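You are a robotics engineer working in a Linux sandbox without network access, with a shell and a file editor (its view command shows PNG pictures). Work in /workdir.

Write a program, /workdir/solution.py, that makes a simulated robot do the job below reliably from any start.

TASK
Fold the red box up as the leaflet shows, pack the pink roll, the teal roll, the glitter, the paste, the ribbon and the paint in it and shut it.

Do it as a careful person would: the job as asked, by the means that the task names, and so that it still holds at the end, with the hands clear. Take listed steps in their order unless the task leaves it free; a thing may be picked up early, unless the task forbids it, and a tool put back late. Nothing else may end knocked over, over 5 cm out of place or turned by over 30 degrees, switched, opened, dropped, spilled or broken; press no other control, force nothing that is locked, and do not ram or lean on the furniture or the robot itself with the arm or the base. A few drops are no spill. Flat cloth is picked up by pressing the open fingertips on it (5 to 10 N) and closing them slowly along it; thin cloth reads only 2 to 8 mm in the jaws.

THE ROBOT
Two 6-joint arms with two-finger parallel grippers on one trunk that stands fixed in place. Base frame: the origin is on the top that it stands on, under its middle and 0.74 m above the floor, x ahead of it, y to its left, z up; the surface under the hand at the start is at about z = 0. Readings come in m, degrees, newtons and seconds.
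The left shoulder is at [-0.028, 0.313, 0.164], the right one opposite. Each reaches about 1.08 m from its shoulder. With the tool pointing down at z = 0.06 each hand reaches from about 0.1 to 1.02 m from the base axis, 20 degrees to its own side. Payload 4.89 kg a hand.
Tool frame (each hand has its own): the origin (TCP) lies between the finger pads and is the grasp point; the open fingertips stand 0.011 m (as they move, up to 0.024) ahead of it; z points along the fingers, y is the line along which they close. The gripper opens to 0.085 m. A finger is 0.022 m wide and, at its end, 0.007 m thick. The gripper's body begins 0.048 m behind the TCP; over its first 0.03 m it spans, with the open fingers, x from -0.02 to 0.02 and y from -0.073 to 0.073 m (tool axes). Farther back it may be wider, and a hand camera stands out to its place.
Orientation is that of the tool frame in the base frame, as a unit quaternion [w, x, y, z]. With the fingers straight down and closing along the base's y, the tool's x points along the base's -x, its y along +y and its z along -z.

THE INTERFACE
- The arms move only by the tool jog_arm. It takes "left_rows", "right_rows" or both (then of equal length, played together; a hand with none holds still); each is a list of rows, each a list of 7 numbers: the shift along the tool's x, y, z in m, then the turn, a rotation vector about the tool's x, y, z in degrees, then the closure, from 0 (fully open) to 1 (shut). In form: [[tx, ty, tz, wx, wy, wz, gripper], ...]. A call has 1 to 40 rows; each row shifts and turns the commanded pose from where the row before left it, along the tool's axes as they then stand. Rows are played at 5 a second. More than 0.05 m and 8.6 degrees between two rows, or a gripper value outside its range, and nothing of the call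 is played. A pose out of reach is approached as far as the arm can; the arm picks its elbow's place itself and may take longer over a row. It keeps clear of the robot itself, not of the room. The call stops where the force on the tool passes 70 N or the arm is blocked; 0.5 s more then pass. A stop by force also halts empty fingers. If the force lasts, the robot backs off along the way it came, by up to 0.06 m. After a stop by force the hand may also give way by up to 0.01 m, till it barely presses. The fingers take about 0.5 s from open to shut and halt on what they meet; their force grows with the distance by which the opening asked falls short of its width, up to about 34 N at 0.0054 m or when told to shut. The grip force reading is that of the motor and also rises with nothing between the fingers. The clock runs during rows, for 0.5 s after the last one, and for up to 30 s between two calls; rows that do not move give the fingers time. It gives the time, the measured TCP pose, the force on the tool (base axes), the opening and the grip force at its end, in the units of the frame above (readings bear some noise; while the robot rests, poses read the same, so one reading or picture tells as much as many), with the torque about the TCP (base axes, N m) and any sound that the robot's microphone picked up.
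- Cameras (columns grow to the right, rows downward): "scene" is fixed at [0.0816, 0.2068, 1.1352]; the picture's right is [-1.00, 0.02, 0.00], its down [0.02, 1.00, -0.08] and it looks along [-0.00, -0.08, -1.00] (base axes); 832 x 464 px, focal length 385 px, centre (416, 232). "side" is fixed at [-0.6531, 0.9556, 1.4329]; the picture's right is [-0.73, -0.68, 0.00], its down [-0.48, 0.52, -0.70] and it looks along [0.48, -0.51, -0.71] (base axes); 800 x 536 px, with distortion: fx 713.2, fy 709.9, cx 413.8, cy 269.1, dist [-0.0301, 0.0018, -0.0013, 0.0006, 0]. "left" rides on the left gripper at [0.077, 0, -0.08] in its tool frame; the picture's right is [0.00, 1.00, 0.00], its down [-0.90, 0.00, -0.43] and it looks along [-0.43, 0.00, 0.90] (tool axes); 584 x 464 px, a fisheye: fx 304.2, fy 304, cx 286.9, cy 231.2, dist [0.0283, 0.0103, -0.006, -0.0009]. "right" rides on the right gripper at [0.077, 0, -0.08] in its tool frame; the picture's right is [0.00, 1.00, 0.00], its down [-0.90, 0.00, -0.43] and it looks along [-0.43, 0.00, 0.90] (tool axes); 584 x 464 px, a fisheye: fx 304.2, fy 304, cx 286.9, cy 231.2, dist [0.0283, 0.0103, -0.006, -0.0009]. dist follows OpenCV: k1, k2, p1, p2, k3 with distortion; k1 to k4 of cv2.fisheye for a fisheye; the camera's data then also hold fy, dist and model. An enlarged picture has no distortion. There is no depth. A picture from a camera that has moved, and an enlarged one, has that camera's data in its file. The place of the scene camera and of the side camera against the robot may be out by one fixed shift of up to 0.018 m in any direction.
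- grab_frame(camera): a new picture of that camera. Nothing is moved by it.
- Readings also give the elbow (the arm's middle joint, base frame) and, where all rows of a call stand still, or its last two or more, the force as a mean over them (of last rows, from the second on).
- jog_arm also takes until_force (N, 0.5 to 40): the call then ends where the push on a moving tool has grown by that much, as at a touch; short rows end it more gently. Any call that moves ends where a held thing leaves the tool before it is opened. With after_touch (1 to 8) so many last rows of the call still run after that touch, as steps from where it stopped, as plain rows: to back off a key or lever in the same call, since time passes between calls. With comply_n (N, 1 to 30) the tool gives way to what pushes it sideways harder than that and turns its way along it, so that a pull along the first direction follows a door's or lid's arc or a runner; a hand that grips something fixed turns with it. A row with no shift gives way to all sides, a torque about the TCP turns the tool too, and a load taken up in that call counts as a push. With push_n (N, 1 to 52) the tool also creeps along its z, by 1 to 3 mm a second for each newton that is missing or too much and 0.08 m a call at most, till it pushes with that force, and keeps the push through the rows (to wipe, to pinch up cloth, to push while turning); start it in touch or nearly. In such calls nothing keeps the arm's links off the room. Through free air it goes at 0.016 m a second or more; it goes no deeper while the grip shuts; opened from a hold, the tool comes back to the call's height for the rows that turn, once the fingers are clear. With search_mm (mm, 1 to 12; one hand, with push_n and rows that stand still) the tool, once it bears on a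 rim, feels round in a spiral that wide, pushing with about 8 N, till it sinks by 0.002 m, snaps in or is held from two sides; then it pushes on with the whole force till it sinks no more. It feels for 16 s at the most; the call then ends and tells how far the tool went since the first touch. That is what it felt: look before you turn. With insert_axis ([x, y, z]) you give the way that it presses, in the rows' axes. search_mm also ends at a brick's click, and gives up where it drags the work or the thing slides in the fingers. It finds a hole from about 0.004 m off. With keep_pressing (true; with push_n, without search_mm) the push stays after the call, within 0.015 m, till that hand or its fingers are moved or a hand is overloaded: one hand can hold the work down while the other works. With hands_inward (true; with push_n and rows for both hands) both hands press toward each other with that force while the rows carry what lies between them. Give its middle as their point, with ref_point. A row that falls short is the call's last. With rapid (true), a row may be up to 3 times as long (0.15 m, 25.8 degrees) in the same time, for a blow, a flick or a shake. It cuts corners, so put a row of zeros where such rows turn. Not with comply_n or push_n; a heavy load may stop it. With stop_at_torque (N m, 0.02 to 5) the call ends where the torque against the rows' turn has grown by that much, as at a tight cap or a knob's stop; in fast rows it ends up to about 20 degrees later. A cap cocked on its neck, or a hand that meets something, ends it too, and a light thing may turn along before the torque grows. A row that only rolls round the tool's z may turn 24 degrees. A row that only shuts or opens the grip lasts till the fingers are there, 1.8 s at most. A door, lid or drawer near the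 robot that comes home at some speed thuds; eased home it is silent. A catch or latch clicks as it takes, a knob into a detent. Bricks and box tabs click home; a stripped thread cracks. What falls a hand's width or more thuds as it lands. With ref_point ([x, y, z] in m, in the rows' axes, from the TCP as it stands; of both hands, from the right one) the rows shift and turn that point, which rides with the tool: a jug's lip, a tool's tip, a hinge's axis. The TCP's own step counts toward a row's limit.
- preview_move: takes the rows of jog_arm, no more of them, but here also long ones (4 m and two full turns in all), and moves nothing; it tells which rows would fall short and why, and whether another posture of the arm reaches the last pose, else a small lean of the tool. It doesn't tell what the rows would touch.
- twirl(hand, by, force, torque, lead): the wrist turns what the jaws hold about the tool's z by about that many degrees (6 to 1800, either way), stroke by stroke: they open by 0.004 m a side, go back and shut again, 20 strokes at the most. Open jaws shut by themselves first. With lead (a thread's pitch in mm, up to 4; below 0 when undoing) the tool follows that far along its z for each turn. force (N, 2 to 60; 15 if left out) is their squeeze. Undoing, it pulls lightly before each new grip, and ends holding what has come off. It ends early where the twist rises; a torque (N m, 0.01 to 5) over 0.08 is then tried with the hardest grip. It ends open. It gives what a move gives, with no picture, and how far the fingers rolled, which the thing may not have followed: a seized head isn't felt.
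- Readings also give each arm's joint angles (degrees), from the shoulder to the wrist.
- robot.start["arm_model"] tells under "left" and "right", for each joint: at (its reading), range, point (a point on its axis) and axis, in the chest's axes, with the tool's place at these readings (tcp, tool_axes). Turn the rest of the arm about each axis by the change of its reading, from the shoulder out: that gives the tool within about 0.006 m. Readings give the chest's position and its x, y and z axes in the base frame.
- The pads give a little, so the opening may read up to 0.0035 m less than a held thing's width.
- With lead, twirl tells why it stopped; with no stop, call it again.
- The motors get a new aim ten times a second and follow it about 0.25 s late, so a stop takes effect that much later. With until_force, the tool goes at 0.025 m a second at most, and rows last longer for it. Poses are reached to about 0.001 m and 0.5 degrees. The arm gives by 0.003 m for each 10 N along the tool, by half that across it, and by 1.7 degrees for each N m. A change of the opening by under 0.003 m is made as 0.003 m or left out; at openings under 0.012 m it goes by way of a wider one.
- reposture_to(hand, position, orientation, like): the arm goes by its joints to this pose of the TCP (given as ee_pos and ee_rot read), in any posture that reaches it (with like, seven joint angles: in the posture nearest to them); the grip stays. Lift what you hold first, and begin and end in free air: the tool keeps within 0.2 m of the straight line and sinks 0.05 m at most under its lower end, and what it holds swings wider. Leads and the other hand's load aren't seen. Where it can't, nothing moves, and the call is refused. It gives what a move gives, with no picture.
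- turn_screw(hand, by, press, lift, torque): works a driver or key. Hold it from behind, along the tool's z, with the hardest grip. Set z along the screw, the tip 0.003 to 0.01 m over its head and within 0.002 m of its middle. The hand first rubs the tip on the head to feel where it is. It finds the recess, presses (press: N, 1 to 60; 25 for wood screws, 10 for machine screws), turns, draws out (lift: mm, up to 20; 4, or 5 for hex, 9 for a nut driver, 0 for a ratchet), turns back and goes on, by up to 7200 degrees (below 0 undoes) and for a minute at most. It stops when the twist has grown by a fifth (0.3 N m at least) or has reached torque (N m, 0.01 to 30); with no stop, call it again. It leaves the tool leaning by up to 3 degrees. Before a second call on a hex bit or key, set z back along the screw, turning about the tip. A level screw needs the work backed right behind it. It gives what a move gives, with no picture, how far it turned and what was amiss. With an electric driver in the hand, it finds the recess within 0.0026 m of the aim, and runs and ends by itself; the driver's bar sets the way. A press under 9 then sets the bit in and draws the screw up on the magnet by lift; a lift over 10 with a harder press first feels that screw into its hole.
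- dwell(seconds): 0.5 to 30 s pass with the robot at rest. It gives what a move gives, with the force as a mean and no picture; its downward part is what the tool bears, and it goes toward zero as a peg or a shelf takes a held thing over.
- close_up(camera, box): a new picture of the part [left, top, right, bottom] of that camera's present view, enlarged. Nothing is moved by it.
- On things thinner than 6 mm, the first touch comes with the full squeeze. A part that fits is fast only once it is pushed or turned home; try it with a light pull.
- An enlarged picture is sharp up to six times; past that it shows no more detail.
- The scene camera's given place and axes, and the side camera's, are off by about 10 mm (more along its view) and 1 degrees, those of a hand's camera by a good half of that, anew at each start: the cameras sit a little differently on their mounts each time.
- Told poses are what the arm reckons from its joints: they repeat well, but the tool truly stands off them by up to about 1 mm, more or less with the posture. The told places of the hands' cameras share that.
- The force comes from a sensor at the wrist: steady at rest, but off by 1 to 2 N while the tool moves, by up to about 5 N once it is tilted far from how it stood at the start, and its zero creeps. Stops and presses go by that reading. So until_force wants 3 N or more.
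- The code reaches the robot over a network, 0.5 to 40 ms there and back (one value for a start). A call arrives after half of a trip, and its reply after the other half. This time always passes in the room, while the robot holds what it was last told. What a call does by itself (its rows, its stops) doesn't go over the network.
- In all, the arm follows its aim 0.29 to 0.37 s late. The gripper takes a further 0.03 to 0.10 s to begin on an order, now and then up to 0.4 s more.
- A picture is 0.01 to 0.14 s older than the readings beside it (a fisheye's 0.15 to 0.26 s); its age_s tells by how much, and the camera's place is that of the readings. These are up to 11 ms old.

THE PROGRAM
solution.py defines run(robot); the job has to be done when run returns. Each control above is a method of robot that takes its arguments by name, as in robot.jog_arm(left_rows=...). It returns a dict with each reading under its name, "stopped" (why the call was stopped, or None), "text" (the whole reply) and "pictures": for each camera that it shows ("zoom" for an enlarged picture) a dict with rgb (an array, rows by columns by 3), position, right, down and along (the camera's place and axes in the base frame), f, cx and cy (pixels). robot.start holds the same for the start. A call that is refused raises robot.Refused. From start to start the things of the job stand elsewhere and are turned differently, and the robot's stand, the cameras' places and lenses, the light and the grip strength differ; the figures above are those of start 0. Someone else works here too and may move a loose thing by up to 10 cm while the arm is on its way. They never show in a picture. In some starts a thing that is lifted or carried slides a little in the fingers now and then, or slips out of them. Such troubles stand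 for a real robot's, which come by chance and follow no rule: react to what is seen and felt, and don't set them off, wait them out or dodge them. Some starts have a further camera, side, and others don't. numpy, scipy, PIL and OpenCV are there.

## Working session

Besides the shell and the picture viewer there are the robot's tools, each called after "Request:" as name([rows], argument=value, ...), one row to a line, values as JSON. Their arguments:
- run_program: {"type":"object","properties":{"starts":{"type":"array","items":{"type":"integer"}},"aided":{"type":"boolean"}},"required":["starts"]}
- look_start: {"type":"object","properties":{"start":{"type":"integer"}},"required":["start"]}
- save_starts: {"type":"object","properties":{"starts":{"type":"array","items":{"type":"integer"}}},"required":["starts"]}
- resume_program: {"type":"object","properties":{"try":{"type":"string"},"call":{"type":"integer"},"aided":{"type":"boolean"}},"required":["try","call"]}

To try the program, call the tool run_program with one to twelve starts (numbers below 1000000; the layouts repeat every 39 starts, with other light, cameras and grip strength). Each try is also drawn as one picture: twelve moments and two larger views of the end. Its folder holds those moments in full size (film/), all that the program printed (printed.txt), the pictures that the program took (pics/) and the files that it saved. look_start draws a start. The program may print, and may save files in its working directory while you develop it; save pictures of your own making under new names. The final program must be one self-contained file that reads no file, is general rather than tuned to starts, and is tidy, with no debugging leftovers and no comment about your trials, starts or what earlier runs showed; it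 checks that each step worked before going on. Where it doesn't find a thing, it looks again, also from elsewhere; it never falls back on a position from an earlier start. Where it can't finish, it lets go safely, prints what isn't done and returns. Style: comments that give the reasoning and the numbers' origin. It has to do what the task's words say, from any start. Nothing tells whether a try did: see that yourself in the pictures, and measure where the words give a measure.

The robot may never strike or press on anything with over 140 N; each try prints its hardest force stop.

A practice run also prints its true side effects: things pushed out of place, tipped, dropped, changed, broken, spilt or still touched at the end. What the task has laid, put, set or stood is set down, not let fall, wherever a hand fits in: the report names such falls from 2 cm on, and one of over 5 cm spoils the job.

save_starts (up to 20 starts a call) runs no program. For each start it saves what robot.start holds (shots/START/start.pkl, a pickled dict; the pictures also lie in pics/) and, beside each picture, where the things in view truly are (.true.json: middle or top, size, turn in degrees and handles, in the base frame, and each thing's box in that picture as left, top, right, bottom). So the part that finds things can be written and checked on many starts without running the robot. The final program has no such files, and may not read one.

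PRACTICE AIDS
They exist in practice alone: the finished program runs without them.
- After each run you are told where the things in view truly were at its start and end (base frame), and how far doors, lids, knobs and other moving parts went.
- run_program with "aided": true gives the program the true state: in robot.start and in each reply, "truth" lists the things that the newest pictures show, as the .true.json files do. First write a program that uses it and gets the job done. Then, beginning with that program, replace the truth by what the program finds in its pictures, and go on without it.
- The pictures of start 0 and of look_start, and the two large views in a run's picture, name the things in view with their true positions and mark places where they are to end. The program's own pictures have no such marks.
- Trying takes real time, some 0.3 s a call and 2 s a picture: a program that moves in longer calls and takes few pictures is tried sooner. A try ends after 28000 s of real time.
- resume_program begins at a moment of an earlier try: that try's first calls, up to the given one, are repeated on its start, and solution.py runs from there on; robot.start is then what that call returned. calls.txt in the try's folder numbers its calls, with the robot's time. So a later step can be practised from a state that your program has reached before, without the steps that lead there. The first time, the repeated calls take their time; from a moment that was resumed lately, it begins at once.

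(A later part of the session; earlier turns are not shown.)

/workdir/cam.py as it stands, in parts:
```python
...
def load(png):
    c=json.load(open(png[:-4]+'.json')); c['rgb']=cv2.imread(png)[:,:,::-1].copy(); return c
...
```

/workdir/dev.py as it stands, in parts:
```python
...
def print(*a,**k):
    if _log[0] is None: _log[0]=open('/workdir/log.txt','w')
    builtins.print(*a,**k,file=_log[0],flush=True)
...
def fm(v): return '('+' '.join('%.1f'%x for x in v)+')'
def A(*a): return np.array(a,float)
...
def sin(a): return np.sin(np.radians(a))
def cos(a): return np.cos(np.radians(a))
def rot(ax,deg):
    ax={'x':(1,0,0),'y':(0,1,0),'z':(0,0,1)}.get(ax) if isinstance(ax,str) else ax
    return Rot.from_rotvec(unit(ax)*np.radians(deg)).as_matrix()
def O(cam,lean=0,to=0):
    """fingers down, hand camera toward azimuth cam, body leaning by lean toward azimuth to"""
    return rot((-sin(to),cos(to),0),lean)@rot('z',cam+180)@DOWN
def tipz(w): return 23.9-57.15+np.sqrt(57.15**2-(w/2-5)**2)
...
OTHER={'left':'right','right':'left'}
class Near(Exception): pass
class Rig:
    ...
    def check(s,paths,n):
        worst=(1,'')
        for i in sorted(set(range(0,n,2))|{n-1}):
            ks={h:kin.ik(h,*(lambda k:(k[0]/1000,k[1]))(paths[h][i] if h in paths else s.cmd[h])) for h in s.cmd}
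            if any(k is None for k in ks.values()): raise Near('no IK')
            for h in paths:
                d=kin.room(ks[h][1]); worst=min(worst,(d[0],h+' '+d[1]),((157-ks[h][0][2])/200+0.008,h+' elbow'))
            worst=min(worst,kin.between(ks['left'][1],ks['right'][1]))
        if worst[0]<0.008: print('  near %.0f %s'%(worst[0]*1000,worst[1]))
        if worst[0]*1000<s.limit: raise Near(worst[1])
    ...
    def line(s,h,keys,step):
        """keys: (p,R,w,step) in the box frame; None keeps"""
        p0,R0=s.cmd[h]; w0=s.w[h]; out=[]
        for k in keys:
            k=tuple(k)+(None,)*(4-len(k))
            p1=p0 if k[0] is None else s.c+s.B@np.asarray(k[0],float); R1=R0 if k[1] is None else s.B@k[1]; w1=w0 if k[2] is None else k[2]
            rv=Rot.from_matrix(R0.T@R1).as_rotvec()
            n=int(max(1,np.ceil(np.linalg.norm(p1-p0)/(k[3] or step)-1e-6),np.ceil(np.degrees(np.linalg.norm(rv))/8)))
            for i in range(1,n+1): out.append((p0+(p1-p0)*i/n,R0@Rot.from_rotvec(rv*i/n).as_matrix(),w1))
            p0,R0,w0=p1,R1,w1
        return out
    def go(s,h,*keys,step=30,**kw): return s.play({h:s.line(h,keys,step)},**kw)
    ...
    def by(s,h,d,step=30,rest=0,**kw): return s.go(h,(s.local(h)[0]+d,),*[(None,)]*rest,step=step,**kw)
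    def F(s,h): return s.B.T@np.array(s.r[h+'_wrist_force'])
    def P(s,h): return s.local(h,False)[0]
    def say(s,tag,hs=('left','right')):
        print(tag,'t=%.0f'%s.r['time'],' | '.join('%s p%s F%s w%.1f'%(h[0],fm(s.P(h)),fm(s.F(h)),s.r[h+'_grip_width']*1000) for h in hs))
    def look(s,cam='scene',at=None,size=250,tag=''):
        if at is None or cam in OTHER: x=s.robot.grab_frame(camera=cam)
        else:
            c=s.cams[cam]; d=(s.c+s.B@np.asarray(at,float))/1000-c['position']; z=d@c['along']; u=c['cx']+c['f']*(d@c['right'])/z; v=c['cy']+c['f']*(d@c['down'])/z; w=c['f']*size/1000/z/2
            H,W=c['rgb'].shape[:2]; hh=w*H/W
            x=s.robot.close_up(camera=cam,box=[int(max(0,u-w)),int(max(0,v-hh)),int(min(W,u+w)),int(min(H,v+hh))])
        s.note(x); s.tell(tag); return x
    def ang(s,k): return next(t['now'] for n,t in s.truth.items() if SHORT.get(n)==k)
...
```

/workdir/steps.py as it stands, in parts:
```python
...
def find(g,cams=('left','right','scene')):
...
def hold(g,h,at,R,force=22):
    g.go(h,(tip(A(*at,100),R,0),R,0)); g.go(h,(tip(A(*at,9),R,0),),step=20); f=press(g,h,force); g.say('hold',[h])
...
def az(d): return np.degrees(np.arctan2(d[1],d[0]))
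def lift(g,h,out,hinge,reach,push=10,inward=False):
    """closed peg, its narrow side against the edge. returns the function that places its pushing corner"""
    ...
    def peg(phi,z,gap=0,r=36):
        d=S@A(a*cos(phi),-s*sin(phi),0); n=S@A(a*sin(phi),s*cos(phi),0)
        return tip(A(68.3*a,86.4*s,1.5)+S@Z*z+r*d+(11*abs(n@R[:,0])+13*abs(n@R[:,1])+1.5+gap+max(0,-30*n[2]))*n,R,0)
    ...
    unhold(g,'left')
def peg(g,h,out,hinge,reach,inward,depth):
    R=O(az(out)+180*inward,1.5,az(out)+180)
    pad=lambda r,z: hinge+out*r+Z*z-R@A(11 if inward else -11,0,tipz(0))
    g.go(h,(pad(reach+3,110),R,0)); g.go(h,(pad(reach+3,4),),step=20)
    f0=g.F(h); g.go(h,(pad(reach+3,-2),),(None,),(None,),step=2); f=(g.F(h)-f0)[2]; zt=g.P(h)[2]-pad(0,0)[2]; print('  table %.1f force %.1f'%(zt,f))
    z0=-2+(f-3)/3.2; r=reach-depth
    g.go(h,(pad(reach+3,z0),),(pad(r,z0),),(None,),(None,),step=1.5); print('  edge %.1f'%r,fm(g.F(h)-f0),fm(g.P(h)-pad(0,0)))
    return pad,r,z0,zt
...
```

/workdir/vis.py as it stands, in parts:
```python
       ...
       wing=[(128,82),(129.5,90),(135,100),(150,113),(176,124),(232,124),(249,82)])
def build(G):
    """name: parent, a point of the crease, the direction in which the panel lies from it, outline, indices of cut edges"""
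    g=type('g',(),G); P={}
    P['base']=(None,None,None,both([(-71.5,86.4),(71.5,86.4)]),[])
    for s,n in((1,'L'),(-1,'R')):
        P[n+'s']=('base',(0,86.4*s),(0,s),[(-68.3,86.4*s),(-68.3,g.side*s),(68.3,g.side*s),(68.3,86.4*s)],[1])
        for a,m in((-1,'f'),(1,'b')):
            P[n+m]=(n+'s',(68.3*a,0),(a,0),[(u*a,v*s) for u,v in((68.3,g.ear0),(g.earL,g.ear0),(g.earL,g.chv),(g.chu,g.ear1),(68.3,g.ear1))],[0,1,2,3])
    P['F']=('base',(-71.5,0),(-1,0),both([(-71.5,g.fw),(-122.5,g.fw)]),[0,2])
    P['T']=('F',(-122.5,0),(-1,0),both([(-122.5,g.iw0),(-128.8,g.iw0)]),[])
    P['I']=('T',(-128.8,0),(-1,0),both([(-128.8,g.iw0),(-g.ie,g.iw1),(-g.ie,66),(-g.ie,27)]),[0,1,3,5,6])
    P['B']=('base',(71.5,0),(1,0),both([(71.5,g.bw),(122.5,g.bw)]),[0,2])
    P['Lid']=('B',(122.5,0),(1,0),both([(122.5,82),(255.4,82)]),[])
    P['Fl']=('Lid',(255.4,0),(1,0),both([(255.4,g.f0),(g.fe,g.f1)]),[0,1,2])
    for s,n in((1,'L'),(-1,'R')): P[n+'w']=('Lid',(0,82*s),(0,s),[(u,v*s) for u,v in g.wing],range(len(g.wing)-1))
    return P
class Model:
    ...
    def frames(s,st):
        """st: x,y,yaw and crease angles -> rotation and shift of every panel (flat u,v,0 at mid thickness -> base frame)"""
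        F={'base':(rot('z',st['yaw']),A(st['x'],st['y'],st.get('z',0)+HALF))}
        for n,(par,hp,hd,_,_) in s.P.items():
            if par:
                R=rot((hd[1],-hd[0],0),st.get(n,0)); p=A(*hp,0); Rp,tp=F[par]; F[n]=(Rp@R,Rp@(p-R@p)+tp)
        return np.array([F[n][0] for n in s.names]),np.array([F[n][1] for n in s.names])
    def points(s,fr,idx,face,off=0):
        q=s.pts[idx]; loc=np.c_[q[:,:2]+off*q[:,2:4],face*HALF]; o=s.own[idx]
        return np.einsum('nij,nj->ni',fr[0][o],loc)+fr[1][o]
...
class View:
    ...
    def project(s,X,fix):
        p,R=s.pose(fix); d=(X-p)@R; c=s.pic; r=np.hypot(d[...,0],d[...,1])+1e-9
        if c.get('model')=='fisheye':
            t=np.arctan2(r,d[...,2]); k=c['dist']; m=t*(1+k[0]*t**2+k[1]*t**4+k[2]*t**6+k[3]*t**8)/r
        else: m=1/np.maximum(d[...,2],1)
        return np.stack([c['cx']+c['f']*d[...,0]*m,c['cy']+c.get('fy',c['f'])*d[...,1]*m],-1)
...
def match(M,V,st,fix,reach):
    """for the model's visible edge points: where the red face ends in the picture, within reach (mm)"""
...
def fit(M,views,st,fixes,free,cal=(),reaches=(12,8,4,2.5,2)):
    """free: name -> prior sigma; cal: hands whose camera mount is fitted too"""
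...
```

View /workdir/start0/pics/000_side.png

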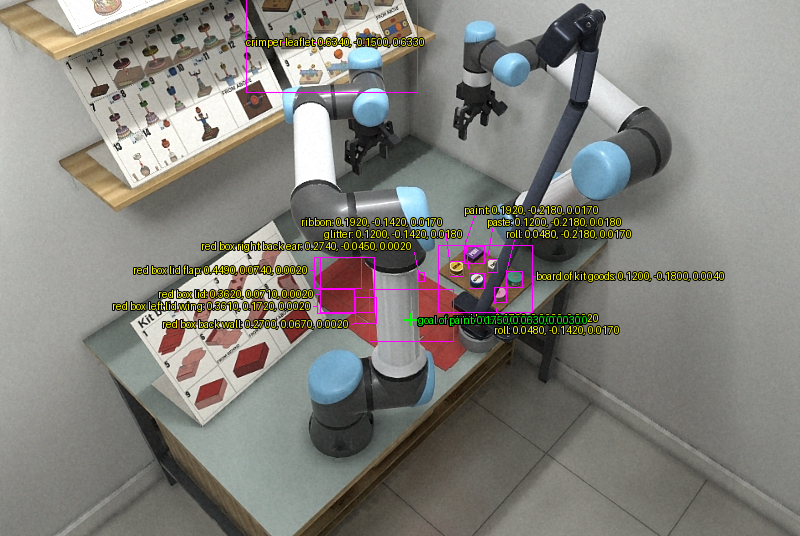

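View /tmp/a.png

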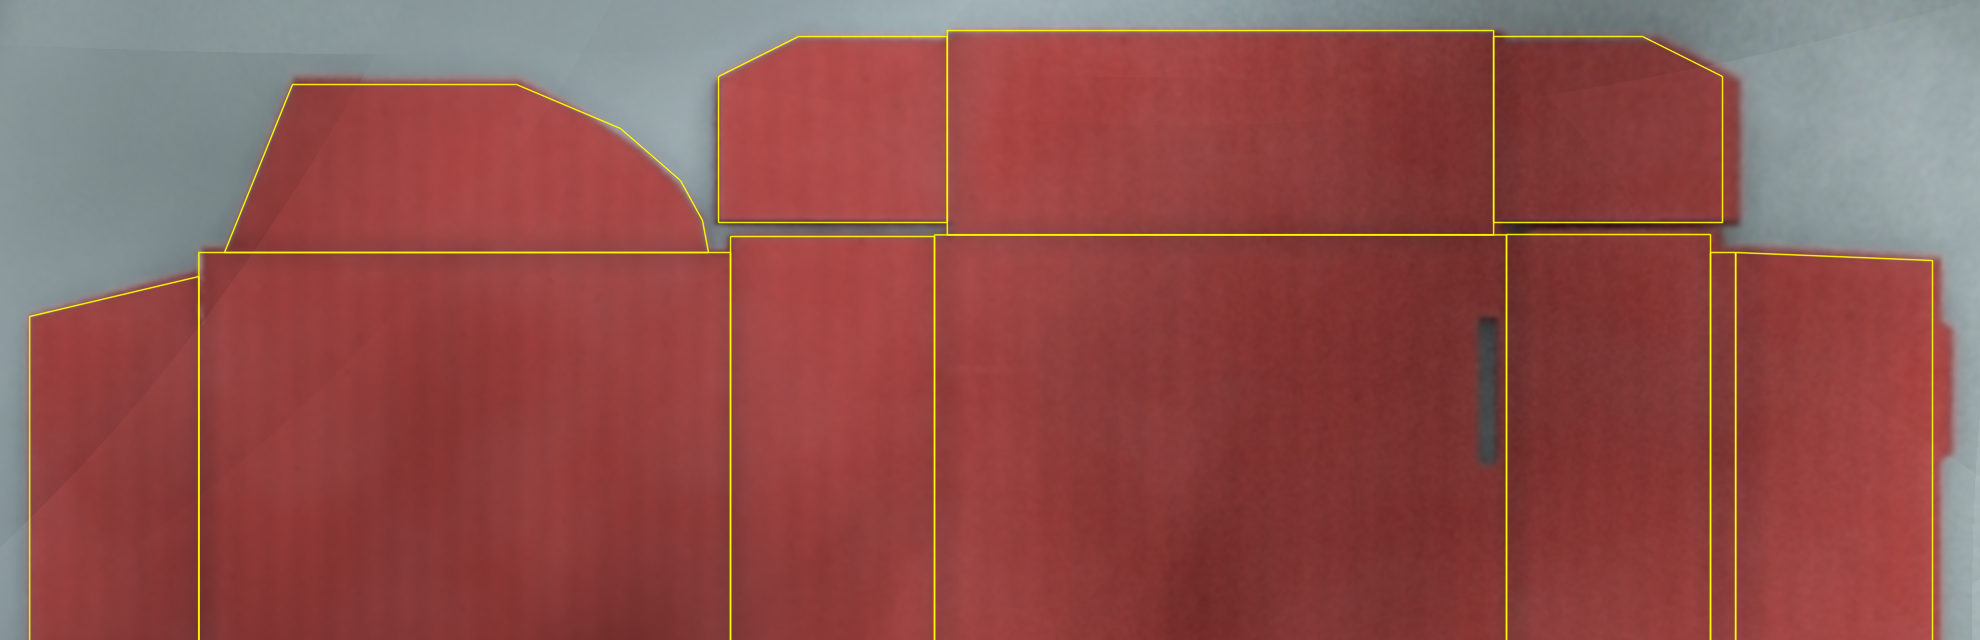

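```bash
cd /workdir; cat > t_geo.py <<'E'
import glob,cam,time
from vis import *
import vis
np.set_printoptions(precision=2,suppress=True)
fs=sorted(glob.glob('runs/023_start1/pics/*.png'))[1:]
views=[View(cam.load(f),'left' if 'left' in f else 'right') for f in fs]
G=dict(side=137.5,ear0=89.5,ear1=135.5,earL=127.7,chu=107.7,chv=125.5,fw=87.5,iw0=83,iw1=81,ie=178,bw=86,fe=299.7,f0=77,f1=67,we=124,
       wing=[(130,82),(131.5,90),(137,100),(152,113),(178,125),(234,125),(251,82)])
fx={h:np.zeros(6) for h in('left','right')}; st=dict(x=288,y=57,yaw=-15)
M=Model(G)
st,fx,ms,rs=fit(M,views,st,fx,dict(x=50,y=50,yaw=20),cal=('left','right'))
print(st,fx)
for m,r in zip(ms,rs): print(len(m['tried']),len(r),'%.2f'%np.median(abs(r)),end=' | ')
ms=[match(M,V,st,fx[V.hand],5) for V in views]; fr=M.frames(st)
idx=np.concatenate([m['idx'] for m in ms]); r=-np.concatenate([((V.project(M.points(fr,m['idx'],m['face']),fx[V.hand])-m['uv'])*m['n']).sum(1)/m['px'] for V,m in zip(views,ms)])
print()
for i,n in enumerate(M.names):
    print(n,' '.join('e%d:%.1f(%d)'%(e,np.median(r[k]),k.sum()) for e in M.P[n][4] if (k:=(M.own[idx]==i)&(M.pts[idx,5]==e)).any()))
res=0.25; us=np.arange(305,-190,-res); vs=np.arange(145,-145,-res); U,Vv=np.meshgrid(us,vs,indexing='xy')
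X=np.stack([U,Vv,U*0+3],-1)@rot('z',st['yaw']).T+A(st['x'],st['y'],0); acc=0; ws=0
for V in views:
    uv=V.project(X,fx[V.hand]).astype(np.float32); im=cv2.remap(V.pic['rgb'],uv[...,0],uv[...,1],cv2.INTER_CUBIC).astype(np.float32)
    d=X-V.pos; w=(abs(d[...,2])/np.linalg.norm(d,axis=-1))**6/np.linalg.norm(d,axis=-1)**3*(uv[...,1]>2)*(uv[...,1]<280)*(uv[...,0]>2)*(uv[...,0]<581); acc=acc+im*w[...,None]; ws=ws+w
im=(acc/(ws[...,None]+1e-20)).clip(0,255).astype(np.uint8)[:,:,::-1].copy()
D=im[...,2].astype(float)-im[...,1]
# sub-pixel outline of the red area
from skimage import measure
E
python - <<'E'
s=open('/workdir/t_geo.py').read().replace("from skimage import measure\n","""mask=cv2.GaussianBlur(D/(im[...,2].astype(float)+im[...,1]+10),(0,0),1.5)>0.17
cs,_=cv2.findContours(mask.astype(np.uint8),cv2.RETR_LIST,cv2.CHAIN_APPROX_NONE)
for c in cs:
    if cv2.contourArea(c)<500: continue
    p=cv2.approxPolyDP(c,2.5,True)[:,0]; print([(float(us[a]),float(vs[b])) for a,b in p])
for n,p in M.P.items(): cv2.polylines(im,[np.int32([((305-u)/res*8,(145-v)/res*8) for u,v in p[3]])],True,(0,255,255),1,cv2.LINE_AA,3)
cv2.imwrite('/tmp/a.png',im[:640])
""")
open('/workdir/t_geo.py','w').write(s)
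E
python t_geo.py; python - <<'E'
import json,glob
f=glob.glob('/workdir/shots/1/pics/*scene*.true.json')[0]
for t in json.load(open(f)):
    if 'red box' in t['name']: print(t)
E
```

```text
{'x': np.float64(287.9712986246566), 'y': np.float64(58.39038128647057), 'yaw': np.float64(-14.892752491395926)} {'left': array([-2.42, -1.37, -7.86,  0.04,  0.38, -0.26]), 'right': array([ 0.3 ,  1.47, -0.52,  0.18,  0.13, -0.17])}
278 225 0.41 | 290 218 0.24 | 324 262 0.20 | 273 230 0.24 | 218 174 0.35 | 190 158 0.54 | 324 249 0.33 | 324 236 0.33 | 293 231 0.30 | 293 232 0.25 | 280 215 0.24 | 
base 
Ls e1:-0.0(239)
Lf e0:-1.0(20) e1:0.2(59) e2:0.3(27) e3:0.1(63)
Lb e0:-0.4(106) e1:-0.2(65) e2:0.2(27) e3:0.2(70)
Rs e1:-0.1(205)
Rf e0:-1.7(19) e1:-0.5(45) e2:-0.3(24) e3:-0.2(56)
Rb e0:-0.8(80) e1:0.2(52) e2:0.3(21) e3:0.1(60)
F e0:-1.2(2) e2:-0.9(6)
T 
I e0:-0.1(72) e1:0.1(14) e3:0.1(64) e5:0.2(10) e6:0.2(54)
B e0:-0.3(80) e2:0.0(70)
Lid 
Fl e0:-0.2(55) e1:0.0(197) e2:-0.2(77)
Lw e0:0.2(11) e1:-0.3(11) e2:-0.8(33) e3:-0.2(42) e4:0.2(85) e5:-0.3(57)
Rw e0:-0.2(11) e1:0.2(9) e2:-0.7(28) e3:-0.2(33) e4:0.1(94) e5:-0.4(76)
[(-64.25, -29.5), (-67.0, -31.0), (-67.25, -59.25), (-67.0, -63.75), (-65.5, -65.75), (-62.75, -64.75), (-62.25, -61.0), (-62.5, -31.25)]
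[(-64.75, 65.5), (-66.25, 65.0), (-67.25, 63.0), (-67.25, 31.0), (-65.5, 29.0), (-63.0, 29.75), (-62.5, 33.5), (-62.5, 63.0), (-63.0, 64.5)]
[(-177.75, 79.0), (-175.75, 80.5), (-124.25, 83.5), (-122.5, 88.0), (-127.0, 89.75), (-127.75, 91.5), (-127.5, 124.25), (-124.5, 126.75), (-107.5, 135.25), (-70.75, 135.0), (-67.25, 137.0), (52.5, 137.25), (67.75, 137.0), (71.25, 135.25), (107.25, 135.5), (125.75, 126.5), (127.5, 124.75), (127.5, 90.0), (124.5, 89.25), (72.5, 89.25), (70.25, 87.75), (73.25, 86.0), (122.75, 86.25), (124.5, 85.5), (126.5, 82.25), (130.5, 83.25), (132.25, 90.75), (136.5, 97.25), (146.5, 107.0), (160.0, 116.0), (176.25, 124.25), (232.75, 125.0), (235.75, 119.75), (249.75, 84.0), (251.25, 82.75), (256.0, 82.25), (257.25, 76.75), (290.5, 68.25), (299.5, 65.0), (299.5, -64.5), (299.0, -65.5), (257.0, -77.0), (256.0, -82.25), (251.0, -83.0), (249.5, -84.5), (234.25, -123.0), (231.75, -125.0), (179.5, -125.0), (176.25, -124.25), (160.75, -116.5), (146.0, -106.75), (138.0, -99.5), (132.75, -92.25), (131.0, -83.5), (127.25, -82.5), (122.25, -86.5), (74.25, -86.5), (70.25, -88.25), (71.75, -89.5), (124.5, -89.25), (128.25, -90.75), (127.75, -124.25), (125.25, -126.75), (107.5, -135.25), (71.5, -135.25), (67.75, -137.0), (-64.5, -137.25), (-67.75, -136.75), (-70.75, -135.0), (-108.0, -135.0), (-125.75, -126.25), (-127.5, -124.5), (-127.75, -91.75), (-126.75, -90.0), (-122.5, -88.25), (-124.25, -83.75), (-176.0, -80.75), (-177.75, -79.25), (-178.0, -65.75), (-180.5, -62.75), (-181.0, -60.25), (-181.0, -34.25), (-178.0, -29.0), (-177.75, 28.25), (-180.5, 32.25), (-181.0, 34.75), (-181.0, 60.75), (-178.0, 65.75)]Traceback (most recent call last):
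  File "<stdin>", line 4, in <module>
TypeError: string indices must be integers, not 'str'
```

```bash
cd /workdir
python - <<'E'
import re
s=open('/workdir/vis.py').read()
a=s.index('G=dict(');b=s.index('def build')
s=s[:a]+"""G=dict(side=137.4,ear0=90,ear1=135.5,earL=127.7,chu=107.7,chv=125.5,fw=86.5,iw0=83.4,iw1=80.8,ie=178,bw=86,fe=299.7,f0=77,f1=66,
       wing=[(130,82),(131.5,90),(137,99.5),(152,112),(177,125),(234,125),(250.6,82)])
"""+s[b:]
open('/workdir/vis.py','w').write(s)
s=open('/workdir/dev.py').read()
s=s.replace("class Near(Exception): pass","""def split(h,R):
    \"\"\"lean (rotation vector, deg) and camera azimuth within the wrist's range\"\"\"
    ax=np.cross(-Z,R[:,2]); n=np.linalg.norm(ax); lean=ax/max(n,1e-9)*np.degrees(np.arctan2(n,-R[2,2]))
    x=Rot.from_rotvec(-np.radians(lean)).apply(R[:,0]); lo=-50 if h=='left' else -310
    return np.r_[lean[:2],(np.degrees(np.arctan2(x[1],x[0]))-lo)%360+lo]
def join(a): return Rot.from_rotvec(np.radians([a[0],a[1],0])).as_matrix()@O(a[2])
class Near(Exception): pass""")
s=s.replace("""            rv=Rot.from_matrix(R0.T@R1).as_rotvec()
            n=int(max(1,np.ceil(np.linalg.norm(p1-p0)/(k[3] or step)-1e-6),np.ceil(np.degrees(np.linalg.norm(rv))/8)))
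            for i in range(1,n+1): out.append((p0+(p1-p0)*i/n,R0@Rot.from_rotvec(rv*i/n).as_matrix(),w1))""",
"""            a0,a1=split(h,R0),split(h,R1)
            if np.trace(R0.T@R1)>2.5: a1[2]=a0[2]+(a1[2]-a0[2]+180)%360-180
            n=int(max(1,np.ceil(np.linalg.norm(p1-p0)/(k[3] or step)-1e-6),np.ceil((np.linalg.norm((a1-a0)[:2])+abs(a1-a0)[2])/8)))
            for i in range(1,n+1): out.append((p0+(p1-p0)*i/n,join(a0+(a1-a0)*i/n),w1))""")
s=s.replace("((157-ks[h][0][2])/200+0.008,h+' elbow'))","((157-ks[h][0][2])/200+0.008,h+' elbow'),((172-abs(ks[h][0][5]))/500+0.008,h+' q6'))")
open('/workdir/dev.py','w').write(s)
s=open('/workdir/steps.py').read()
a=s.index('def peg(g,h,out')
s=s[:a]+'''def peg(g,h,out,hinge,reach,inward,push=5.5):
    R=O(az(out)+180*inward,1.5,az(out)+180)
    pad=lambda r,z: hinge+out*r+Z*z-R@A(11 if inward else -11,0,tipz(0))
    g.go(h,(pad(reach+3,110),R,0)); g.go(h,(pad(reach+3,4),),(None,),(None,),step=20)
    f0=g.F(h); g.go(h,(pad(reach+3,-2),),(None,),(None,),step=2); f=(g.F(h)-f0)[2]; zt=g.P(h)[2]-pad(0,0)[2]; print('  table %.1f force %.1f'%(zt,f))
    z0=-2+(f-3)/3.2; r=reach+0.5
    g.go(h,(pad(reach+3,z0),),(pad(r,z0),),(None,),(None,),step=1.5)
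    for i in range(8):
        f=(g.F(h)-f0)@out; edge=(g.P(h)-pad(0,0))@out; print('  edge %.1f'%r,fm(g.F(h)-f0),fm(g.P(h)-pad(0,0)))
        if f>push: break
        r-=0.8; g.go(h,(pad(r,z0),),(None,),(None,))
    return pad,edge,r,z0,zt
def front_up(g):
    h='left'; hold(g,'right',(35,0),O(0,22,0))
    pad,L,r,z0,zt=peg(g,h,A(-1,0,0),A(-71.5,-10,0),106.5,True); g.look(h)
    at=lambda a: (lambda c: pad(c*cos(a),z0+c*sin(a)))(L-np.interp(a,[0,2,5,10,20,70],[L-r,L-r+0.3,2.8,4.2,5,5]))
    for aa in([1,2,3.5,5,7,10],[13,16,20],[24,28,32,36,40],[45,50,55,60,65,70]):
        g.go(h,*[(at(a),) for a in aa],(None,),(None,)); g.say('arc %d'%aa[-1],[h]); g.look(h)
    g.go(h,(pad(15,82),),(pad(-3,76),),step=5); g.say('up'); g.look(h); g.robot.dwell(seconds=5)
    g.go(h,(pad(65,70),),(pad(65,120),),step=10); g.look(h); g.say('MARK front up')
def roll(g):
    h='left'; R=O(90); v=5
    inner=lambda u,z,w: A(u-w/2,v,z+tipz(w))      # pad-side tip corner of the inner finger
    g.go(h,(inner(-140,120,0),R,0)); g.go(h,(inner(-140,72,0),))
    g.go(h,*[(inner(u,z,0),) for u,z in[(-100,72),(-76,74),(-62,72)]],step=6); g.say('over1'); g.look(h)
    g.go(h,*[(inner(u,z,0),) for u,z in[(-50,66),(-43,56)]],step=4); g.say('over2'); g.look(h); g.look('side',(-60,0,40),200)
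    g.go(h,*[(inner(-43,56,w),None,w) for w in(8,16,24,32,40,44)],(None,)); g.say('opened'); g.look(h)
    g.go(h,(inner(-43,40,44),),step=4); g.say('caught'); g.look(h)
    g.go(h,(inner(-43,34,36),None,36),(inner(-43,22,36),),step=4); g.say('down'); g.look(h); g.look('side',(-60,0,40),200)
    for w,z in((28,18),(21,15),(15,12)):
        g.go(h,(inner(-75+w,z,w),None,w),(None,),(None,)); g.say('close'); g.look(h)
    g.go(h,(inner(-73+9.3,11,9.3),None,0),(None,),(None,)); g.say('shut'); g.look(h)
    g.go(h,(None,None,30),(None,),(None,)); g.look(h); g.by(h,A(0,0,100)); g.look(h); g.say('MARK rolled')
'''
open('/workdir/steps.py','w').write(s)
E
cat > solution.py <<'E'
import sys; sys.path.insert(0,'/workdir')
from steps import *
def run(robot):
    g=Rig(robot); g.limit=-12; find(g)
    front_up(g)
    if g.ang('F')>35: roll(g)
E
sed -n 100,112p runs/021_start1/calls.txt | cut -c1-150
```

```text
100 204.2 s jog_arm
101 208.9 s jog_arm
102 209.0 s grab_frame
103 217.5 s dwell
104 220.4 s jog_arm
105 220.4 s grab_frame
106 222.3 s jog_arm
107 223.7 s jog_arm
108 223.8 s grab_frame
109 226.8 s jog_arm
110 228.5 s jog_arm
111 230.2 s jog_arm
112 231.4 s jog_arm
```

Request:
resume_program(try="021_start1", call=107, aided=true)

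```text
start 1: the program ran to its end; ended at 265 s after 25 calls; force stops 0; side effects: kit box is still touched; picture: runs/024_start1/film.png
truly, at the start (base frame, m): red box middle [0.154, 0.068, 0.002], turned -105.0 degrees; roll middle [0.065, -0.15, 0.017], turned -89.0 degrees; red box inside top [0.156, 0.067, 0.003], turned -105.0 degrees; roll middle [0.066, -0.226, 0.017], turned -89.0 degrees; glitter middle [0.137, -0.149, 0.018], turned -89.0 degrees; paste middle [0.138, -0.225, 0.018], turned -89.0 degrees; ribbon middle [0.209, -0.148, 0.017], turned -89.0 degrees; paint middle [0.21, -0.224, 0.017], turned -89.0 degrees; red box lid flap middle [0.422, -0.003, 0.002], turned to 0.0 degrees (shut 90.0, open 0.0); red box lid middle [0.337, 0.019, 0.002], turned to 0.0 degrees (shut 90.0, open 0.0); red box right lid wing middle [0.314, -0.08, 0.002], turned to 0.0 degrees (shut 90.0, open 0.0); red box left lid wing middle [0.366, 0.116, 0.002], turned to 0.0 degrees (shut 90.0, open 0.0); red box back wall middle [0.248, 0.043, 0.002], turned to -0.0 degrees (shut 90.0, open 0.0); red box right back ear middle [0.219, -0.065, 0.002], turned to 0.0 degrees (shut 90.0, open 0.0); red box left back ear middle [0.277, 0.151, 0.002], turned to 0.0 degrees (shut 90.0, open 0.0); board of kit goods middle [0.137, -0.187, 0.004], turned -89.0 degrees
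truly, at the end (base frame, m): red box middle [0.294, 0.056, 0.001], turned -103.0 degrees; roll middle [0.065, -0.15, 0.017], turned -89.0 degrees; red box inside top [0.295, 0.055, 0.003], turned -103.0 degrees; roll middle [0.066, -0.226, 0.017], turned -89.0 degrees; glitter middle [0.137, -0.149, 0.018], turned -89.0 degrees; paste middle [0.138, -0.225, 0.018], turned -89.0 degrees; ribbon middle [0.209, -0.148, 0.017], turned -89.0 degrees; paint middle [0.21, -0.224, 0.017], turned -89.0 degrees; red box back wall middle [0.389, 0.034, 0.002], turned to 0.2 degrees (shut 90.0, open 0.0); red box right back ear middle [0.349, -0.024, 0.034], turned to 83.4 degrees (shut 90.0, open 0.0); red box left back ear middle [0.379, 0.103, 0.033], turned to 81.2 degrees (shut 90.0, open 0.0); red box right side middle [0.273, -0.035, 0.026], turned to 74.7 degrees (shut 90.0, open 0.0); red box left side middle [0.314, 0.146, 0.026], turned to 75.6 degrees (shut 90.0, open 0.0); red box right front ear middle [0.21, 0.008, 0.034], turned to 83.7 degrees (shut 90.0, open 0.0); red box left front ear middle [0.238, 0.135, 0.033], turned to 82.5 degrees (shut 90.0, open 0.0); red box inner wall middle [0.143, 0.09, 0.005], turned to -1.6 degrees (shut 90.0, open 0.0)
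truly, parts that move: red box lid flap turns from 90 (shut) to 0 (open) degrees: 0 at the start, 0 to 0 on the way, 0 at the end; red box lid turns from 90 (shut) to 0 (open) degrees: 0 at the start, 0 to 0 on the way, 0 at the end; red box right lid wing turns from 90 (shut) to 0 (open) degrees: 0 at the start, 0 to 0 on the way, 0 at the end; red box left lid wing turns from 90 (shut) to 0 (open) degrees: 0 at the start, 0 to 0 on the way, 0 at the end; red box back wall turns from 90 (shut) to 0 (open) degrees: -0 at the start, -0 to 0.2 on the way, 0.2 at the end; red box right back ear turns from 90 (shut) to 0 (open) degrees: 0 at the start, 0 to 83.4 on the way, 83.4 at the end; red box left back ear turns from 90 (shut) to 0 (open) degrees: 0 at the start, 0 to 81.2 on the way, 81.2 at the end; red box left front ear turns from 90 (shut) to 0 (open) degrees: 82.6 at the start, 82.5 to 82.6 on the way, 82.5 at the end
```

```bash
cd /workdir; cat log.txt
```

```text
  T  box [0.291, 0.056, 0.002] -13.0 tilt 0 Rb=83 Lf=83 Rf=84 Ls=76 Lb=81 Rs=75
hold t=232 r p(43.7 -0.2 29.1) F(-2.0 -4.4 21.2) w0.0
  near 3 left kn/post
  near 4 left kn/post
  table 0.1 force 7.6
  near 4 left kn/post
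  edge 107.0 (-2.7 -0.6 3.6) (-107.4 -0.3 -0.1)
  near 6 left kn/post
  edge 106.2 (-3.7 -0.8 3.7) (-106.9 -0.7 -0.1)
  near 6 left kn/post
  edge 105.4 (-6.7 -1.3 4.2) (-106.6 -0.6 0.0)
  T  box [0.292, 0.056, 0.001] -13.0 tilt 0 Rb=83 Ls=76 Lb=81 Rs=75
  near 6 left kn/post
arc 10 t=248 l p(-185.2 -10.0 40.0) F(-9.1 0.4 0.2) w0.0
  T  box [0.293, 0.056, 0.001] -13.0 tilt 0 Rb=83 Ls=76 F=4 Lb=81 Rs=75 I=4 T=4
arc 20 t=249 l p(-179.4 -10.5 57.5) F(-8.0 -0.1 1.5) w0.0
  T  box [0.294, 0.056, 0.001] -13.0 tilt 0 Rb=83 Ls=76 F=8 Lb=81 Rs=75 I=10 T=11
arc 40 t=251 l p(-160.2 -10.8 88.3) F(-0.3 0.1 0.3) w0.0
  T  box [0.294, 0.056, 0.001] -13.0 tilt 0 Rb=83 Ls=76 F=2 Lb=81 Rs=75 I=-2 T=2
arc 70 t=254 l p(-116.6 -10.9 118.2) F(-0.5 -0.0 0.3) w0.0
  T  box [0.294, 0.056, 0.001] -13.0 tilt 0 Rb=83 Rf=84 Ls=76 F=2 Lb=81 Rs=75 T=2
up t=256 l p(-79.1 -10.0 99.3) F(0.1 0.5 0.6) w0.0 | r p(45.9 0.3 29.1) F(3.9 -1.3 21.6) w0.0
  T  box [0.294, 0.056, 0.001] -13.0 tilt 0 Rb=83 Lf=82 Rf=84 Ls=76 F=2 Lb=81 Rs=75
  T  box [0.294, 0.056, 0.001] -13.0 tilt 0 Rb=83 Lf=82 Rf=84 Ls=76 Lb=81 Rs=75 I=-2
MARK front up t=265 l p(-147.4 -10.6 143.8) F(0.3 0.2 -0.3) w0.0 | r p(45.9 0.3 29.1) F(3.4 -1.2 21.5) w0.0
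```

```bash
cd /workdir
python - <<'E'
s=open('/workdir/steps.py').read()
a=s.index('def front_up(g)');b=s.index('def roll(g)')
s=s[:a]+'''def front_up(g):
    h='left'; hold(g,'right',(35,0),O(0,22,0))
    pad,L,r,z0,zt=peg(g,h,A(-1,0,0),A(-71.5,-10,0),106.5,True)
    at=lambda a: (lambda c: pad(c*cos(a),z0+c*sin(a)))(L-np.interp(a,[0,10,20,25],[L-r,L-r+0.5,L-r+1.8,L-r+2.4]))
    for aa in([1,2,3.5,5,7,10],[13,16,19,22]):
        g.go(h,*[(at(a),) for a in aa],(None,),(None,)); g.say('arc %d'%aa[-1],[h]); g.look(h)
    g.robot.dwell(seconds=10); g.look(h)
    g.go(h,*[(at(a),) for a in(18,14,10,6)],(pad(L+3,6),),(pad(L+3,z0+0.5),),(None,)); g.look(h)
    e=3.5
    at=lambda a: (lambda c: pad(c*cos(a),zt-e+c*sin(a)))(L-np.interp(a,[2,10,20,40,70],[1.3,1.7,3,4,4]))
    for aa in([2,2,3.5,5,7,10],[13,16,20],[24,28,32,36,40],[45,50,55,60,65,70]):
        g.go(h,*[(at(a),) for a in aa],(None,),(None,)); g.say('arc %d'%aa[-1],[h]); g.look(h)
    g.go(h,(pad(15,82),),(pad(-3,76),),step=5); g.say('up'); g.look(h); g.robot.dwell(seconds=5)
    g.go(h,(pad(65,70),),(pad(65,120),),step=10); g.look(h); g.say('MARK front up')
'''+s[b:]
open('/workdir/steps.py','w').write(s)
E
```

```text
(no output)
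```

Request:
resume_program(try="021_start1", call=107, aided=true)

```text
start 1: the program ran to its end; ended at 306 s after 58 calls; force stops 0; side effects: kit box is still touched; picture: runs/025_start1/film.png
truly, at the start (base frame, m): red box middle [0.154, 0.068, 0.002], turned -105.0 degrees; roll middle [0.065, -0.15, 0.017], turned -89.0 degrees; red box inside top [0.156, 0.067, 0.003], turned -105.0 degrees; roll middle [0.066, -0.226, 0.017], turned -89.0 degrees; glitter middle [0.137, -0.149, 0.018], turned -89.0 degrees; paste middle [0.138, -0.225, 0.018], turned -89.0 degrees; ribbon middle [0.209, -0.148, 0.017], turned -89.0 degrees; paint middle [0.21, -0.224, 0.017], turned -89.0 degrees; red box lid flap middle [0.422, -0.003, 0.002], turned to 0.0 degrees (shut 90.0, open 0.0); red box lid middle [0.337, 0.019, 0.002], turned to 0.0 degrees (shut 90.0, open 0.0); red box right lid wing middle [0.314, -0.08, 0.002], turned to 0.0 degrees (shut 90.0, open 0.0); red box left lid wing middle [0.366, 0.116, 0.002], turned to 0.0 degrees (shut 90.0, open 0.0); red box back wall middle [0.248, 0.043, 0.002], turned to -0.0 degrees (shut 90.0, open 0.0); red box right back ear middle [0.219, -0.065, 0.002], turned to 0.0 degrees (shut 90.0, open 0.0); red box left back ear middle [0.277, 0.151, 0.002], turned to 0.0 degrees (shut 90.0, open 0.0); board of kit goods middle [0.137, -0.187, 0.004], turned -89.0 degrees
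truly, at the end (base frame, m): red box middle [0.293, 0.056, 0.001], turned -103.0 degrees; roll middle [0.065, -0.15, 0.017], turned -89.0 degrees; red box inside top [0.295, 0.056, 0.003], turned -103.0 degrees; roll middle [0.066, -0.226, 0.017], turned -89.0 degrees; glitter middle [0.137, -0.149, 0.018], turned -89.0 degrees; paste middle [0.138, -0.225, 0.018], turned -89.0 degrees; ribbon middle [0.209, -0.148, 0.017], turned -89.0 degrees; paint middle [0.21, -0.224, 0.017], turned -89.0 degrees; red box back wall middle [0.388, 0.035, 0.002], turned to 0.2 degrees (shut 90.0, open 0.0); red box right back ear middle [0.349, -0.021, 0.031], turned to 83.3 degrees (shut 90.0, open 0.0); red box left back ear middle [0.378, 0.102, 0.031], turned to 81.1 degrees (shut 90.0, open 0.0); red box inner wall middle [0.214, 0.074, 0.061], turned to 46.5 degrees (shut 90.0, open 0.0); red box wall top middle [0.192, 0.079, 0.044], turned to 51.9 degrees (shut 90.0, open 0.0); red box right side middle [0.273, -0.032, 0.027], turned to 80.2 degrees (shut 90.0, open 0.0); red box left side middle [0.313, 0.145, 0.027], turned to 80.4 degrees (shut 90.0, open 0.0); red box front wall middle [0.207, 0.076, 0.021], turned to 50.7 degrees (shut 90.0, open 0.0)
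truly, parts that move: red box lid flap turns from 90 (shut) to 0 (open) degrees: 0 at the start, 0 to 0 on the way, 0 at the end; red box lid turns from 90 (shut) to 0 (open) degrees: 0 at the start, 0 to 0 on the way, 0 at the end; red box right lid wing turns from 90 (shut) to 0 (open) degrees: 0 at the start, 0 to 0 on the way, 0 at the end; red box left lid wing turns from 90 (shut) to 0 (open) degrees: 0 at the start, 0 to 0 on the way, 0 at the end; red box back wall turns from 90 (shut) to 0 (open) degrees: -0 at the start, -0 to 0.2 on the way, 0.2 at the end; red box right back ear turns from 90 (shut) to 0 (open) degrees: 0 at the start, 0 to 83.4 on the way, 83.3 at the end; red box left back ear turns from 90 (shut) to 0 (open) degrees: 0 at the start, 0 to 81.2 on the way, 81.1 at the end; red box left front ear turns from 90 (shut) to 0 (open) degrees: 82.6 at the start, 82.6 to 111.5 on the way, 89.4 at the end
```

```bash
cd /workdir; sed 's/box \[/[/; s/ tilt 0//' log.txt
```

```text
  T  [0.291, 0.056, 0.002] -13.0 Rb=83 Lf=83 Rf=84 Ls=76 Lb=81 Rs=75
hold t=232 r p(43.7 -0.3 29.0) F(-2.4 -5.1 24.0) w0.0
  near 3 left kn/post
  near 4 left kn/post
  table -0.1 force 6.9
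  near 4 left kn/post
  edge 107.0 (-1.4 1.0 3.7) (-106.8 -1.1 -0.1)
  near 6 left kn/post
  edge 106.2 (-3.9 0.4 3.8) (-106.7 -1.0 -0.1)
  near 6 left kn/post
  edge 105.4 (-7.0 -0.6 4.5) (-106.3 -0.9 0.0)
  near 6 left kn/post
arc 10 t=247 l p(-186.4 -10.5 39.9) F(-4.7 0.2 -0.1) w0.0
  T  [0.293, 0.056, 0.001] -13.0 Rb=83 Ls=76 F=6 Lb=81 Rs=75 I=3 T=3
arc 22 t=249 l p(-179.6 -10.4 61.3) F(-5.9 0.2 1.4) w0.0
  T  [0.293, 0.056, 0.001] -13.0 Rb=83 Ls=76 F=11 Lb=81 Rs=75 I=10 T=10
  T  [0.293, 0.056, 0.001] -13.0 Rb=83 Ls=76 F=11 Lb=81 Rs=75 I=10 T=10
  near 3 left kn/post
  T  [0.293, 0.056, 0.001] -13.0 Rb=83 Ls=76 Lb=81 Rs=75 I=1 T=1
  near 6 left kn/post
arc 10 t=264 l p(-185.7 -10.3 37.3) F(-5.0 0.4 -0.5) w0.0
  T  [0.293, 0.056, 0.001] -13.0 Rb=83 Ls=76 F=5 Lb=81 Rs=75 I=3 T=3
arc 20 t=266 l p(-180.7 -10.4 54.5) F(-6.7 -0.6 1.3) w0.0
  T  [0.294, 0.056, 0.001] -13.0 Rb=83 Ls=76 F=9 Lb=81 Rs=75 I=8 T=9
arc 40 t=268 l p(-161.3 -10.6 85.2) F(-5.2 -0.7 2.2) w0.0
  T  [0.294, 0.056, 0.001] -13.0 Rb=83 Ls=76 F=20 Lb=81 Rs=75 I=14 T=21
arc 70 t=270 l p(-116.9 -10.1 116.0) F(-1.8 -0.2 1.5) w0.0
  T  [0.294, 0.056, 0.001] -13.0 Rb=83 Ls=76 F=53 Lb=81 Rs=75 I=10 T=22
up t=273 l p(-78.3 -10.4 99.0) F(-1.7 -0.2 1.9) w0.0 | r p(45.7 0.6 29.0) F(3.4 -2.1 21.9) w0.0
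  T  [0.294, 0.056, 0.001] -13.0 Rb=83 Lf=89 Rf=88 F=87 Lb=81 I=4 T=15
  T  [0.294, 0.056, 0.001] -13.0 Rb=83 Rf=84 Ls=76 Lb=81 Rs=75 I=1 T=9
MARK front up t=282 l p(-146.8 -11.0 143.3) F(0.3 0.2 0.8) w0.0 | r p(45.7 0.6 29.0) F(3.5 -1.8 21.6) w0.0
over1 t=289 l p(-62.1 4.9 95.1) F(-0.4 0.7 3.8) w0.0 | r p(45.7 0.7 29.0) F(3.5 -1.3 21.7) w0.0
  T  [0.294, 0.056, 0.001] -13.0 Rb=83 Lf=83 Rf=84 F=66 Lb=81 I=9 T=72
over2 t=292 l p(-41.3 5.1 83.2) F(2.4 0.9 12.3) w0.0 | r p(45.7 0.7 29.0) F(3.4 -1.3 21.5) w0.0
  T  [0.294, 0.056, 0.001] -13.0 Rb=83 Lf=112 Rf=113 F=83 Lb=81 I=12 T=78
  T  [0.294, 0.056, 0.001] -13.0 Rb=83 Lf=112 Rf=113 F=83 Lb=81 I=12 T=78
opened t=294 l p(-64.2 5.1 77.7) F(1.1 1.4 5.3) w44.8 | r p(45.7 0.7 29.0) F(3.4 -1.5 21.5) w0.0
  T  [0.294, 0.056, 0.001] -13.0 Rb=83 Lf=98 Rf=100 F=82 Lb=81 I=11 T=84
caught t=295 l p(-63.0 5.3 65.2) F(3.4 3.6 14.6) w46.1 | r p(45.7 0.7 29.0) F(3.2 -1.3 21.5) w0.0
  T  [0.294, 0.056, 0.001] -13.0 Rb=83 Lf=94 Rf=96 F=83 Lb=81 I=31 T=85
down t=297 l p(-61.0 4.7 44.6) F(1.8 -0.1 3.7) w35.8 | r p(45.6 0.7 29.0) F(2.8 -1.2 21.4) w0.0
  T  [0.294, 0.056, 0.001] -13.0 Rb=83 Lf=90 Rf=90 F=88 Lb=81 I=58 T=89
  T  [0.294, 0.056, 0.001] -13.0 Rb=83 Lf=90 Rf=90 F=88 Lb=81 I=58 T=89
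close t=298 l p(-60.1 4.9 41.5) F(1.8 0.0 3.8) w28.5 | r p(45.6 0.7 29.0) F(2.8 -1.2 21.7) w0.0
  T  [0.294, 0.056, 0.001] -13.0 Rb=83 Lf=90 Rf=90 F=89 Lb=81 I=61 T=93
close t=300 l p(-61.4 5.1 40.1) F(7.5 1.4 7.5) w22.4 | r p(45.6 0.7 29.0) F(2.6 -1.2 21.7) w0.0
  T  [0.294, 0.056, 0.001] -13.0 Rb=83 Lf=90 Rf=90 F=89 Lb=81 I=67 T=94
close t=301 l p(-62.5 5.1 40.4) F(13.8 1.2 14.7) w20.5 | r p(45.3 0.7 29.0) F(1.6 -1.3 21.7) w0.0
  T  [0.293, 0.056, 0.001] -13.0 Rb=83 Lf=90 Rf=90 F=89 Lb=81 I=75 T=88
shut t=302 l p(-63.5 5.0 40.6) F(11.5 1.9 17.5) w18.2 | r p(45.2 0.8 29.0) F(1.7 -1.0 21.9) w0.0
  T  [0.293, 0.056, 0.001] -13.0 Rb=83 Lf=90 Rf=90 F=89 Lb=81 I=84 T=82
  T  [0.293, 0.056, 0.001] -13.0 Rb=83 Lf=89 Rf=89 F=88 Lb=81 I=84 T=74
  T  [0.293, 0.056, 0.001] -13.0 Rb=83 Ls=80 F=51 Lb=81 Rs=80 I=46 T=52
MARK rolled t=306 l p(-68.0 5.1 133.9) F(0.4 -0.1 0.3) w29.4 | r p(44.9 1.0 28.8) F(1.3 -1.1 22.4) w0.0
```

```bash
cd /workdir
cat > solution.py <<'E'
import sys; sys.path.insert(0,'/workdir')
from steps import *
def run(robot):
    g=Rig(robot); g.limit=-12; find(g); s=1; h='left'
    hold(g,'right',(45*s,-20*s),O(0,20,0))
    out=A(0,s,0); pad,r,z0,zt=lift(g,h,out,A(-54,86.4*s,0),51.1,12)
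    L=50.5
    g.go(h,*[(pad(r-L+L*cos(a)+1.2*sin(a),z0+(L-1.5)*sin(a)),) for a in np.r_[3,7:56:6]])
    face=lambda a,r: pad(r*cos(a)+1.5*sin(a),zt+1.5+r*sin(a)-1.5*cos(a))
    g.go(h,(pad(15,zt+37),),step=5)
    for peak,wait in((138,0),(138,0),(138,5),(138,10),(138,30),(138,60),(150,10),(160,10)):
        g.go(h,*[(face(a,38),) for a in np.linspace(90,peak,7)],(None,),step=5); g.say('over',[h]); g.look(h); p=g.ang('Ls')
        for k in range(0,wait,30): g.robot.dwell(seconds=min(30,wait))
        g.go(h,*[(face(a,38),) for a in np.linspace(peak,90,4)],(pad(25,42),),(None,),(None,),step=10); g.look(h); print('PEAK',p,wait,g.ang('Ls'))
E
```

```text
(no output)
```

Request:
resume_program(try="016_start1", call=19, aided=true)

```text
start 1: the program ran to its end; ended at 242 s after 53 calls; force stops 0; side effects: kit box is still touched; picture: runs/026_start1/film.png
truly, at the start (base frame, m): red box middle [0.154, 0.068, 0.002], turned -105.0 degrees; roll middle [0.065, -0.15, 0.017], turned -89.0 degrees; red box inside top [0.156, 0.067, 0.003], turned -105.0 degrees; roll middle [0.066, -0.226, 0.017], turned -89.0 degrees; glitter middle [0.137, -0.149, 0.018], turned -89.0 degrees; paste middle [0.138, -0.225, 0.018], turned -89.0 degrees; ribbon middle [0.209, -0.148, 0.017], turned -89.0 degrees; paint middle [0.21, -0.224, 0.017], turned -89.0 degrees; red box lid flap middle [0.422, -0.003, 0.002], turned to 0.0 degrees (shut 90.0, open 0.0); red box lid middle [0.337, 0.019, 0.002], turned to 0.0 degrees (shut 90.0, open 0.0); red box right lid wing middle [0.314, -0.08, 0.002], turned to 0.0 degrees (shut 90.0, open 0.0); red box left lid wing middle [0.366, 0.116, 0.002], turned to 0.0 degrees (shut 90.0, open 0.0); red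 box back wall middle [0.248, 0.043, 0.002], turned to -0.0 degrees (shut 90.0, open 0.0); red box right back ear middle [0.219, -0.065, 0.002], turned to 0.0 degrees (shut 90.0, open 0.0); red box left back ear middle [0.277, 0.151, 0.002], turned to 0.0 degrees (shut 90.0, open 0.0); board of kit goods middle [0.137, -0.187, 0.004], turned -89.0 degrees
truly, at the end (base frame, m): red box middle [0.289, 0.057, 0.002], turned -104.0 degrees; roll middle [0.065, -0.15, 0.017], turned -89.0 degrees; red box inside top [0.291, 0.056, 0.003], turned -104.0 degrees; roll middle [0.066, -0.226, 0.017], turned -89.0 degrees; glitter middle [0.137, -0.149, 0.018], turned -89.0 degrees; paste middle [0.138, -0.225, 0.018], turned -89.0 degrees; ribbon middle [0.209, -0.148, 0.017], turned -89.0 degrees; paint middle [0.21, -0.224, 0.017], turned -89.0 degrees; red box back wall middle [0.383, 0.033, 0.002], turned to 0.1 degrees (shut 90.0, open 0.0); red box left front ear middle [0.223, 0.177, 0.028], turned to -30.4 degrees (shut 90.0, open 0.0); red box left side middle [0.31, 0.14, 0.027], turned to 91.9 degrees (shut 90.0, open 0.0); red box right back ear middle [0.355, -0.076, 0.002], turned to 0.2 degrees (shut 90.0, open 0.0); red box right side middle [0.262, -0.052, 0.002], turned to 0.2 degrees (shut 90.0, open 0.0); red box left back ear middle [0.404, 0.131, 0.027], turned to -30.4 degrees (shut 90.0, open 0.0); red box lid middle [0.473, 0.01, 0.002], turned to -0.1 degrees (shut 90.0, open 0.0); red box front wall middle [0.195, 0.08, 0.002], turned to -0.0 degrees (shut 90.0, open 0.0)
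truly, parts that move: red box lid flap turns from 90 (shut) to 0 (open) degrees: 0 at the start, 0 to 0.1 on the way, 0.1 at the end; red box lid turns from 90 (shut) to 0 (open) degrees: 0 at the start, -0.1 to 0 on the way, -0.1 at the end; red box right lid wing turns from 90 (shut) to 0 (open) degrees: 0 at the start, 0 to 0.1 on the way, 0.1 at the end; red box left lid wing turns from 90 (shut) to 0 (open) degrees: 0 at the start, 0 to 0.2 on the way, 0.2 at the end; red box back wall turns from 90 (shut) to 0 (open) degrees: -0 at the start, -0 to 0.2 on the way, 0.1 at the end; red box right back ear turns from 90 (shut) to 0 (open) degrees: 0 at the start, 0 to 0.2 on the way, 0.2 at the end; red box left back ear turns from 90 (shut) to 0 (open) degrees: 0 at the start, -56.7 to 0.2 on the way, -30.4 at the end; red box front wall turns from 90 (shut) to 0 (open) degrees: 0 at the start, 0 to 0 on the way, -0 at the end
```

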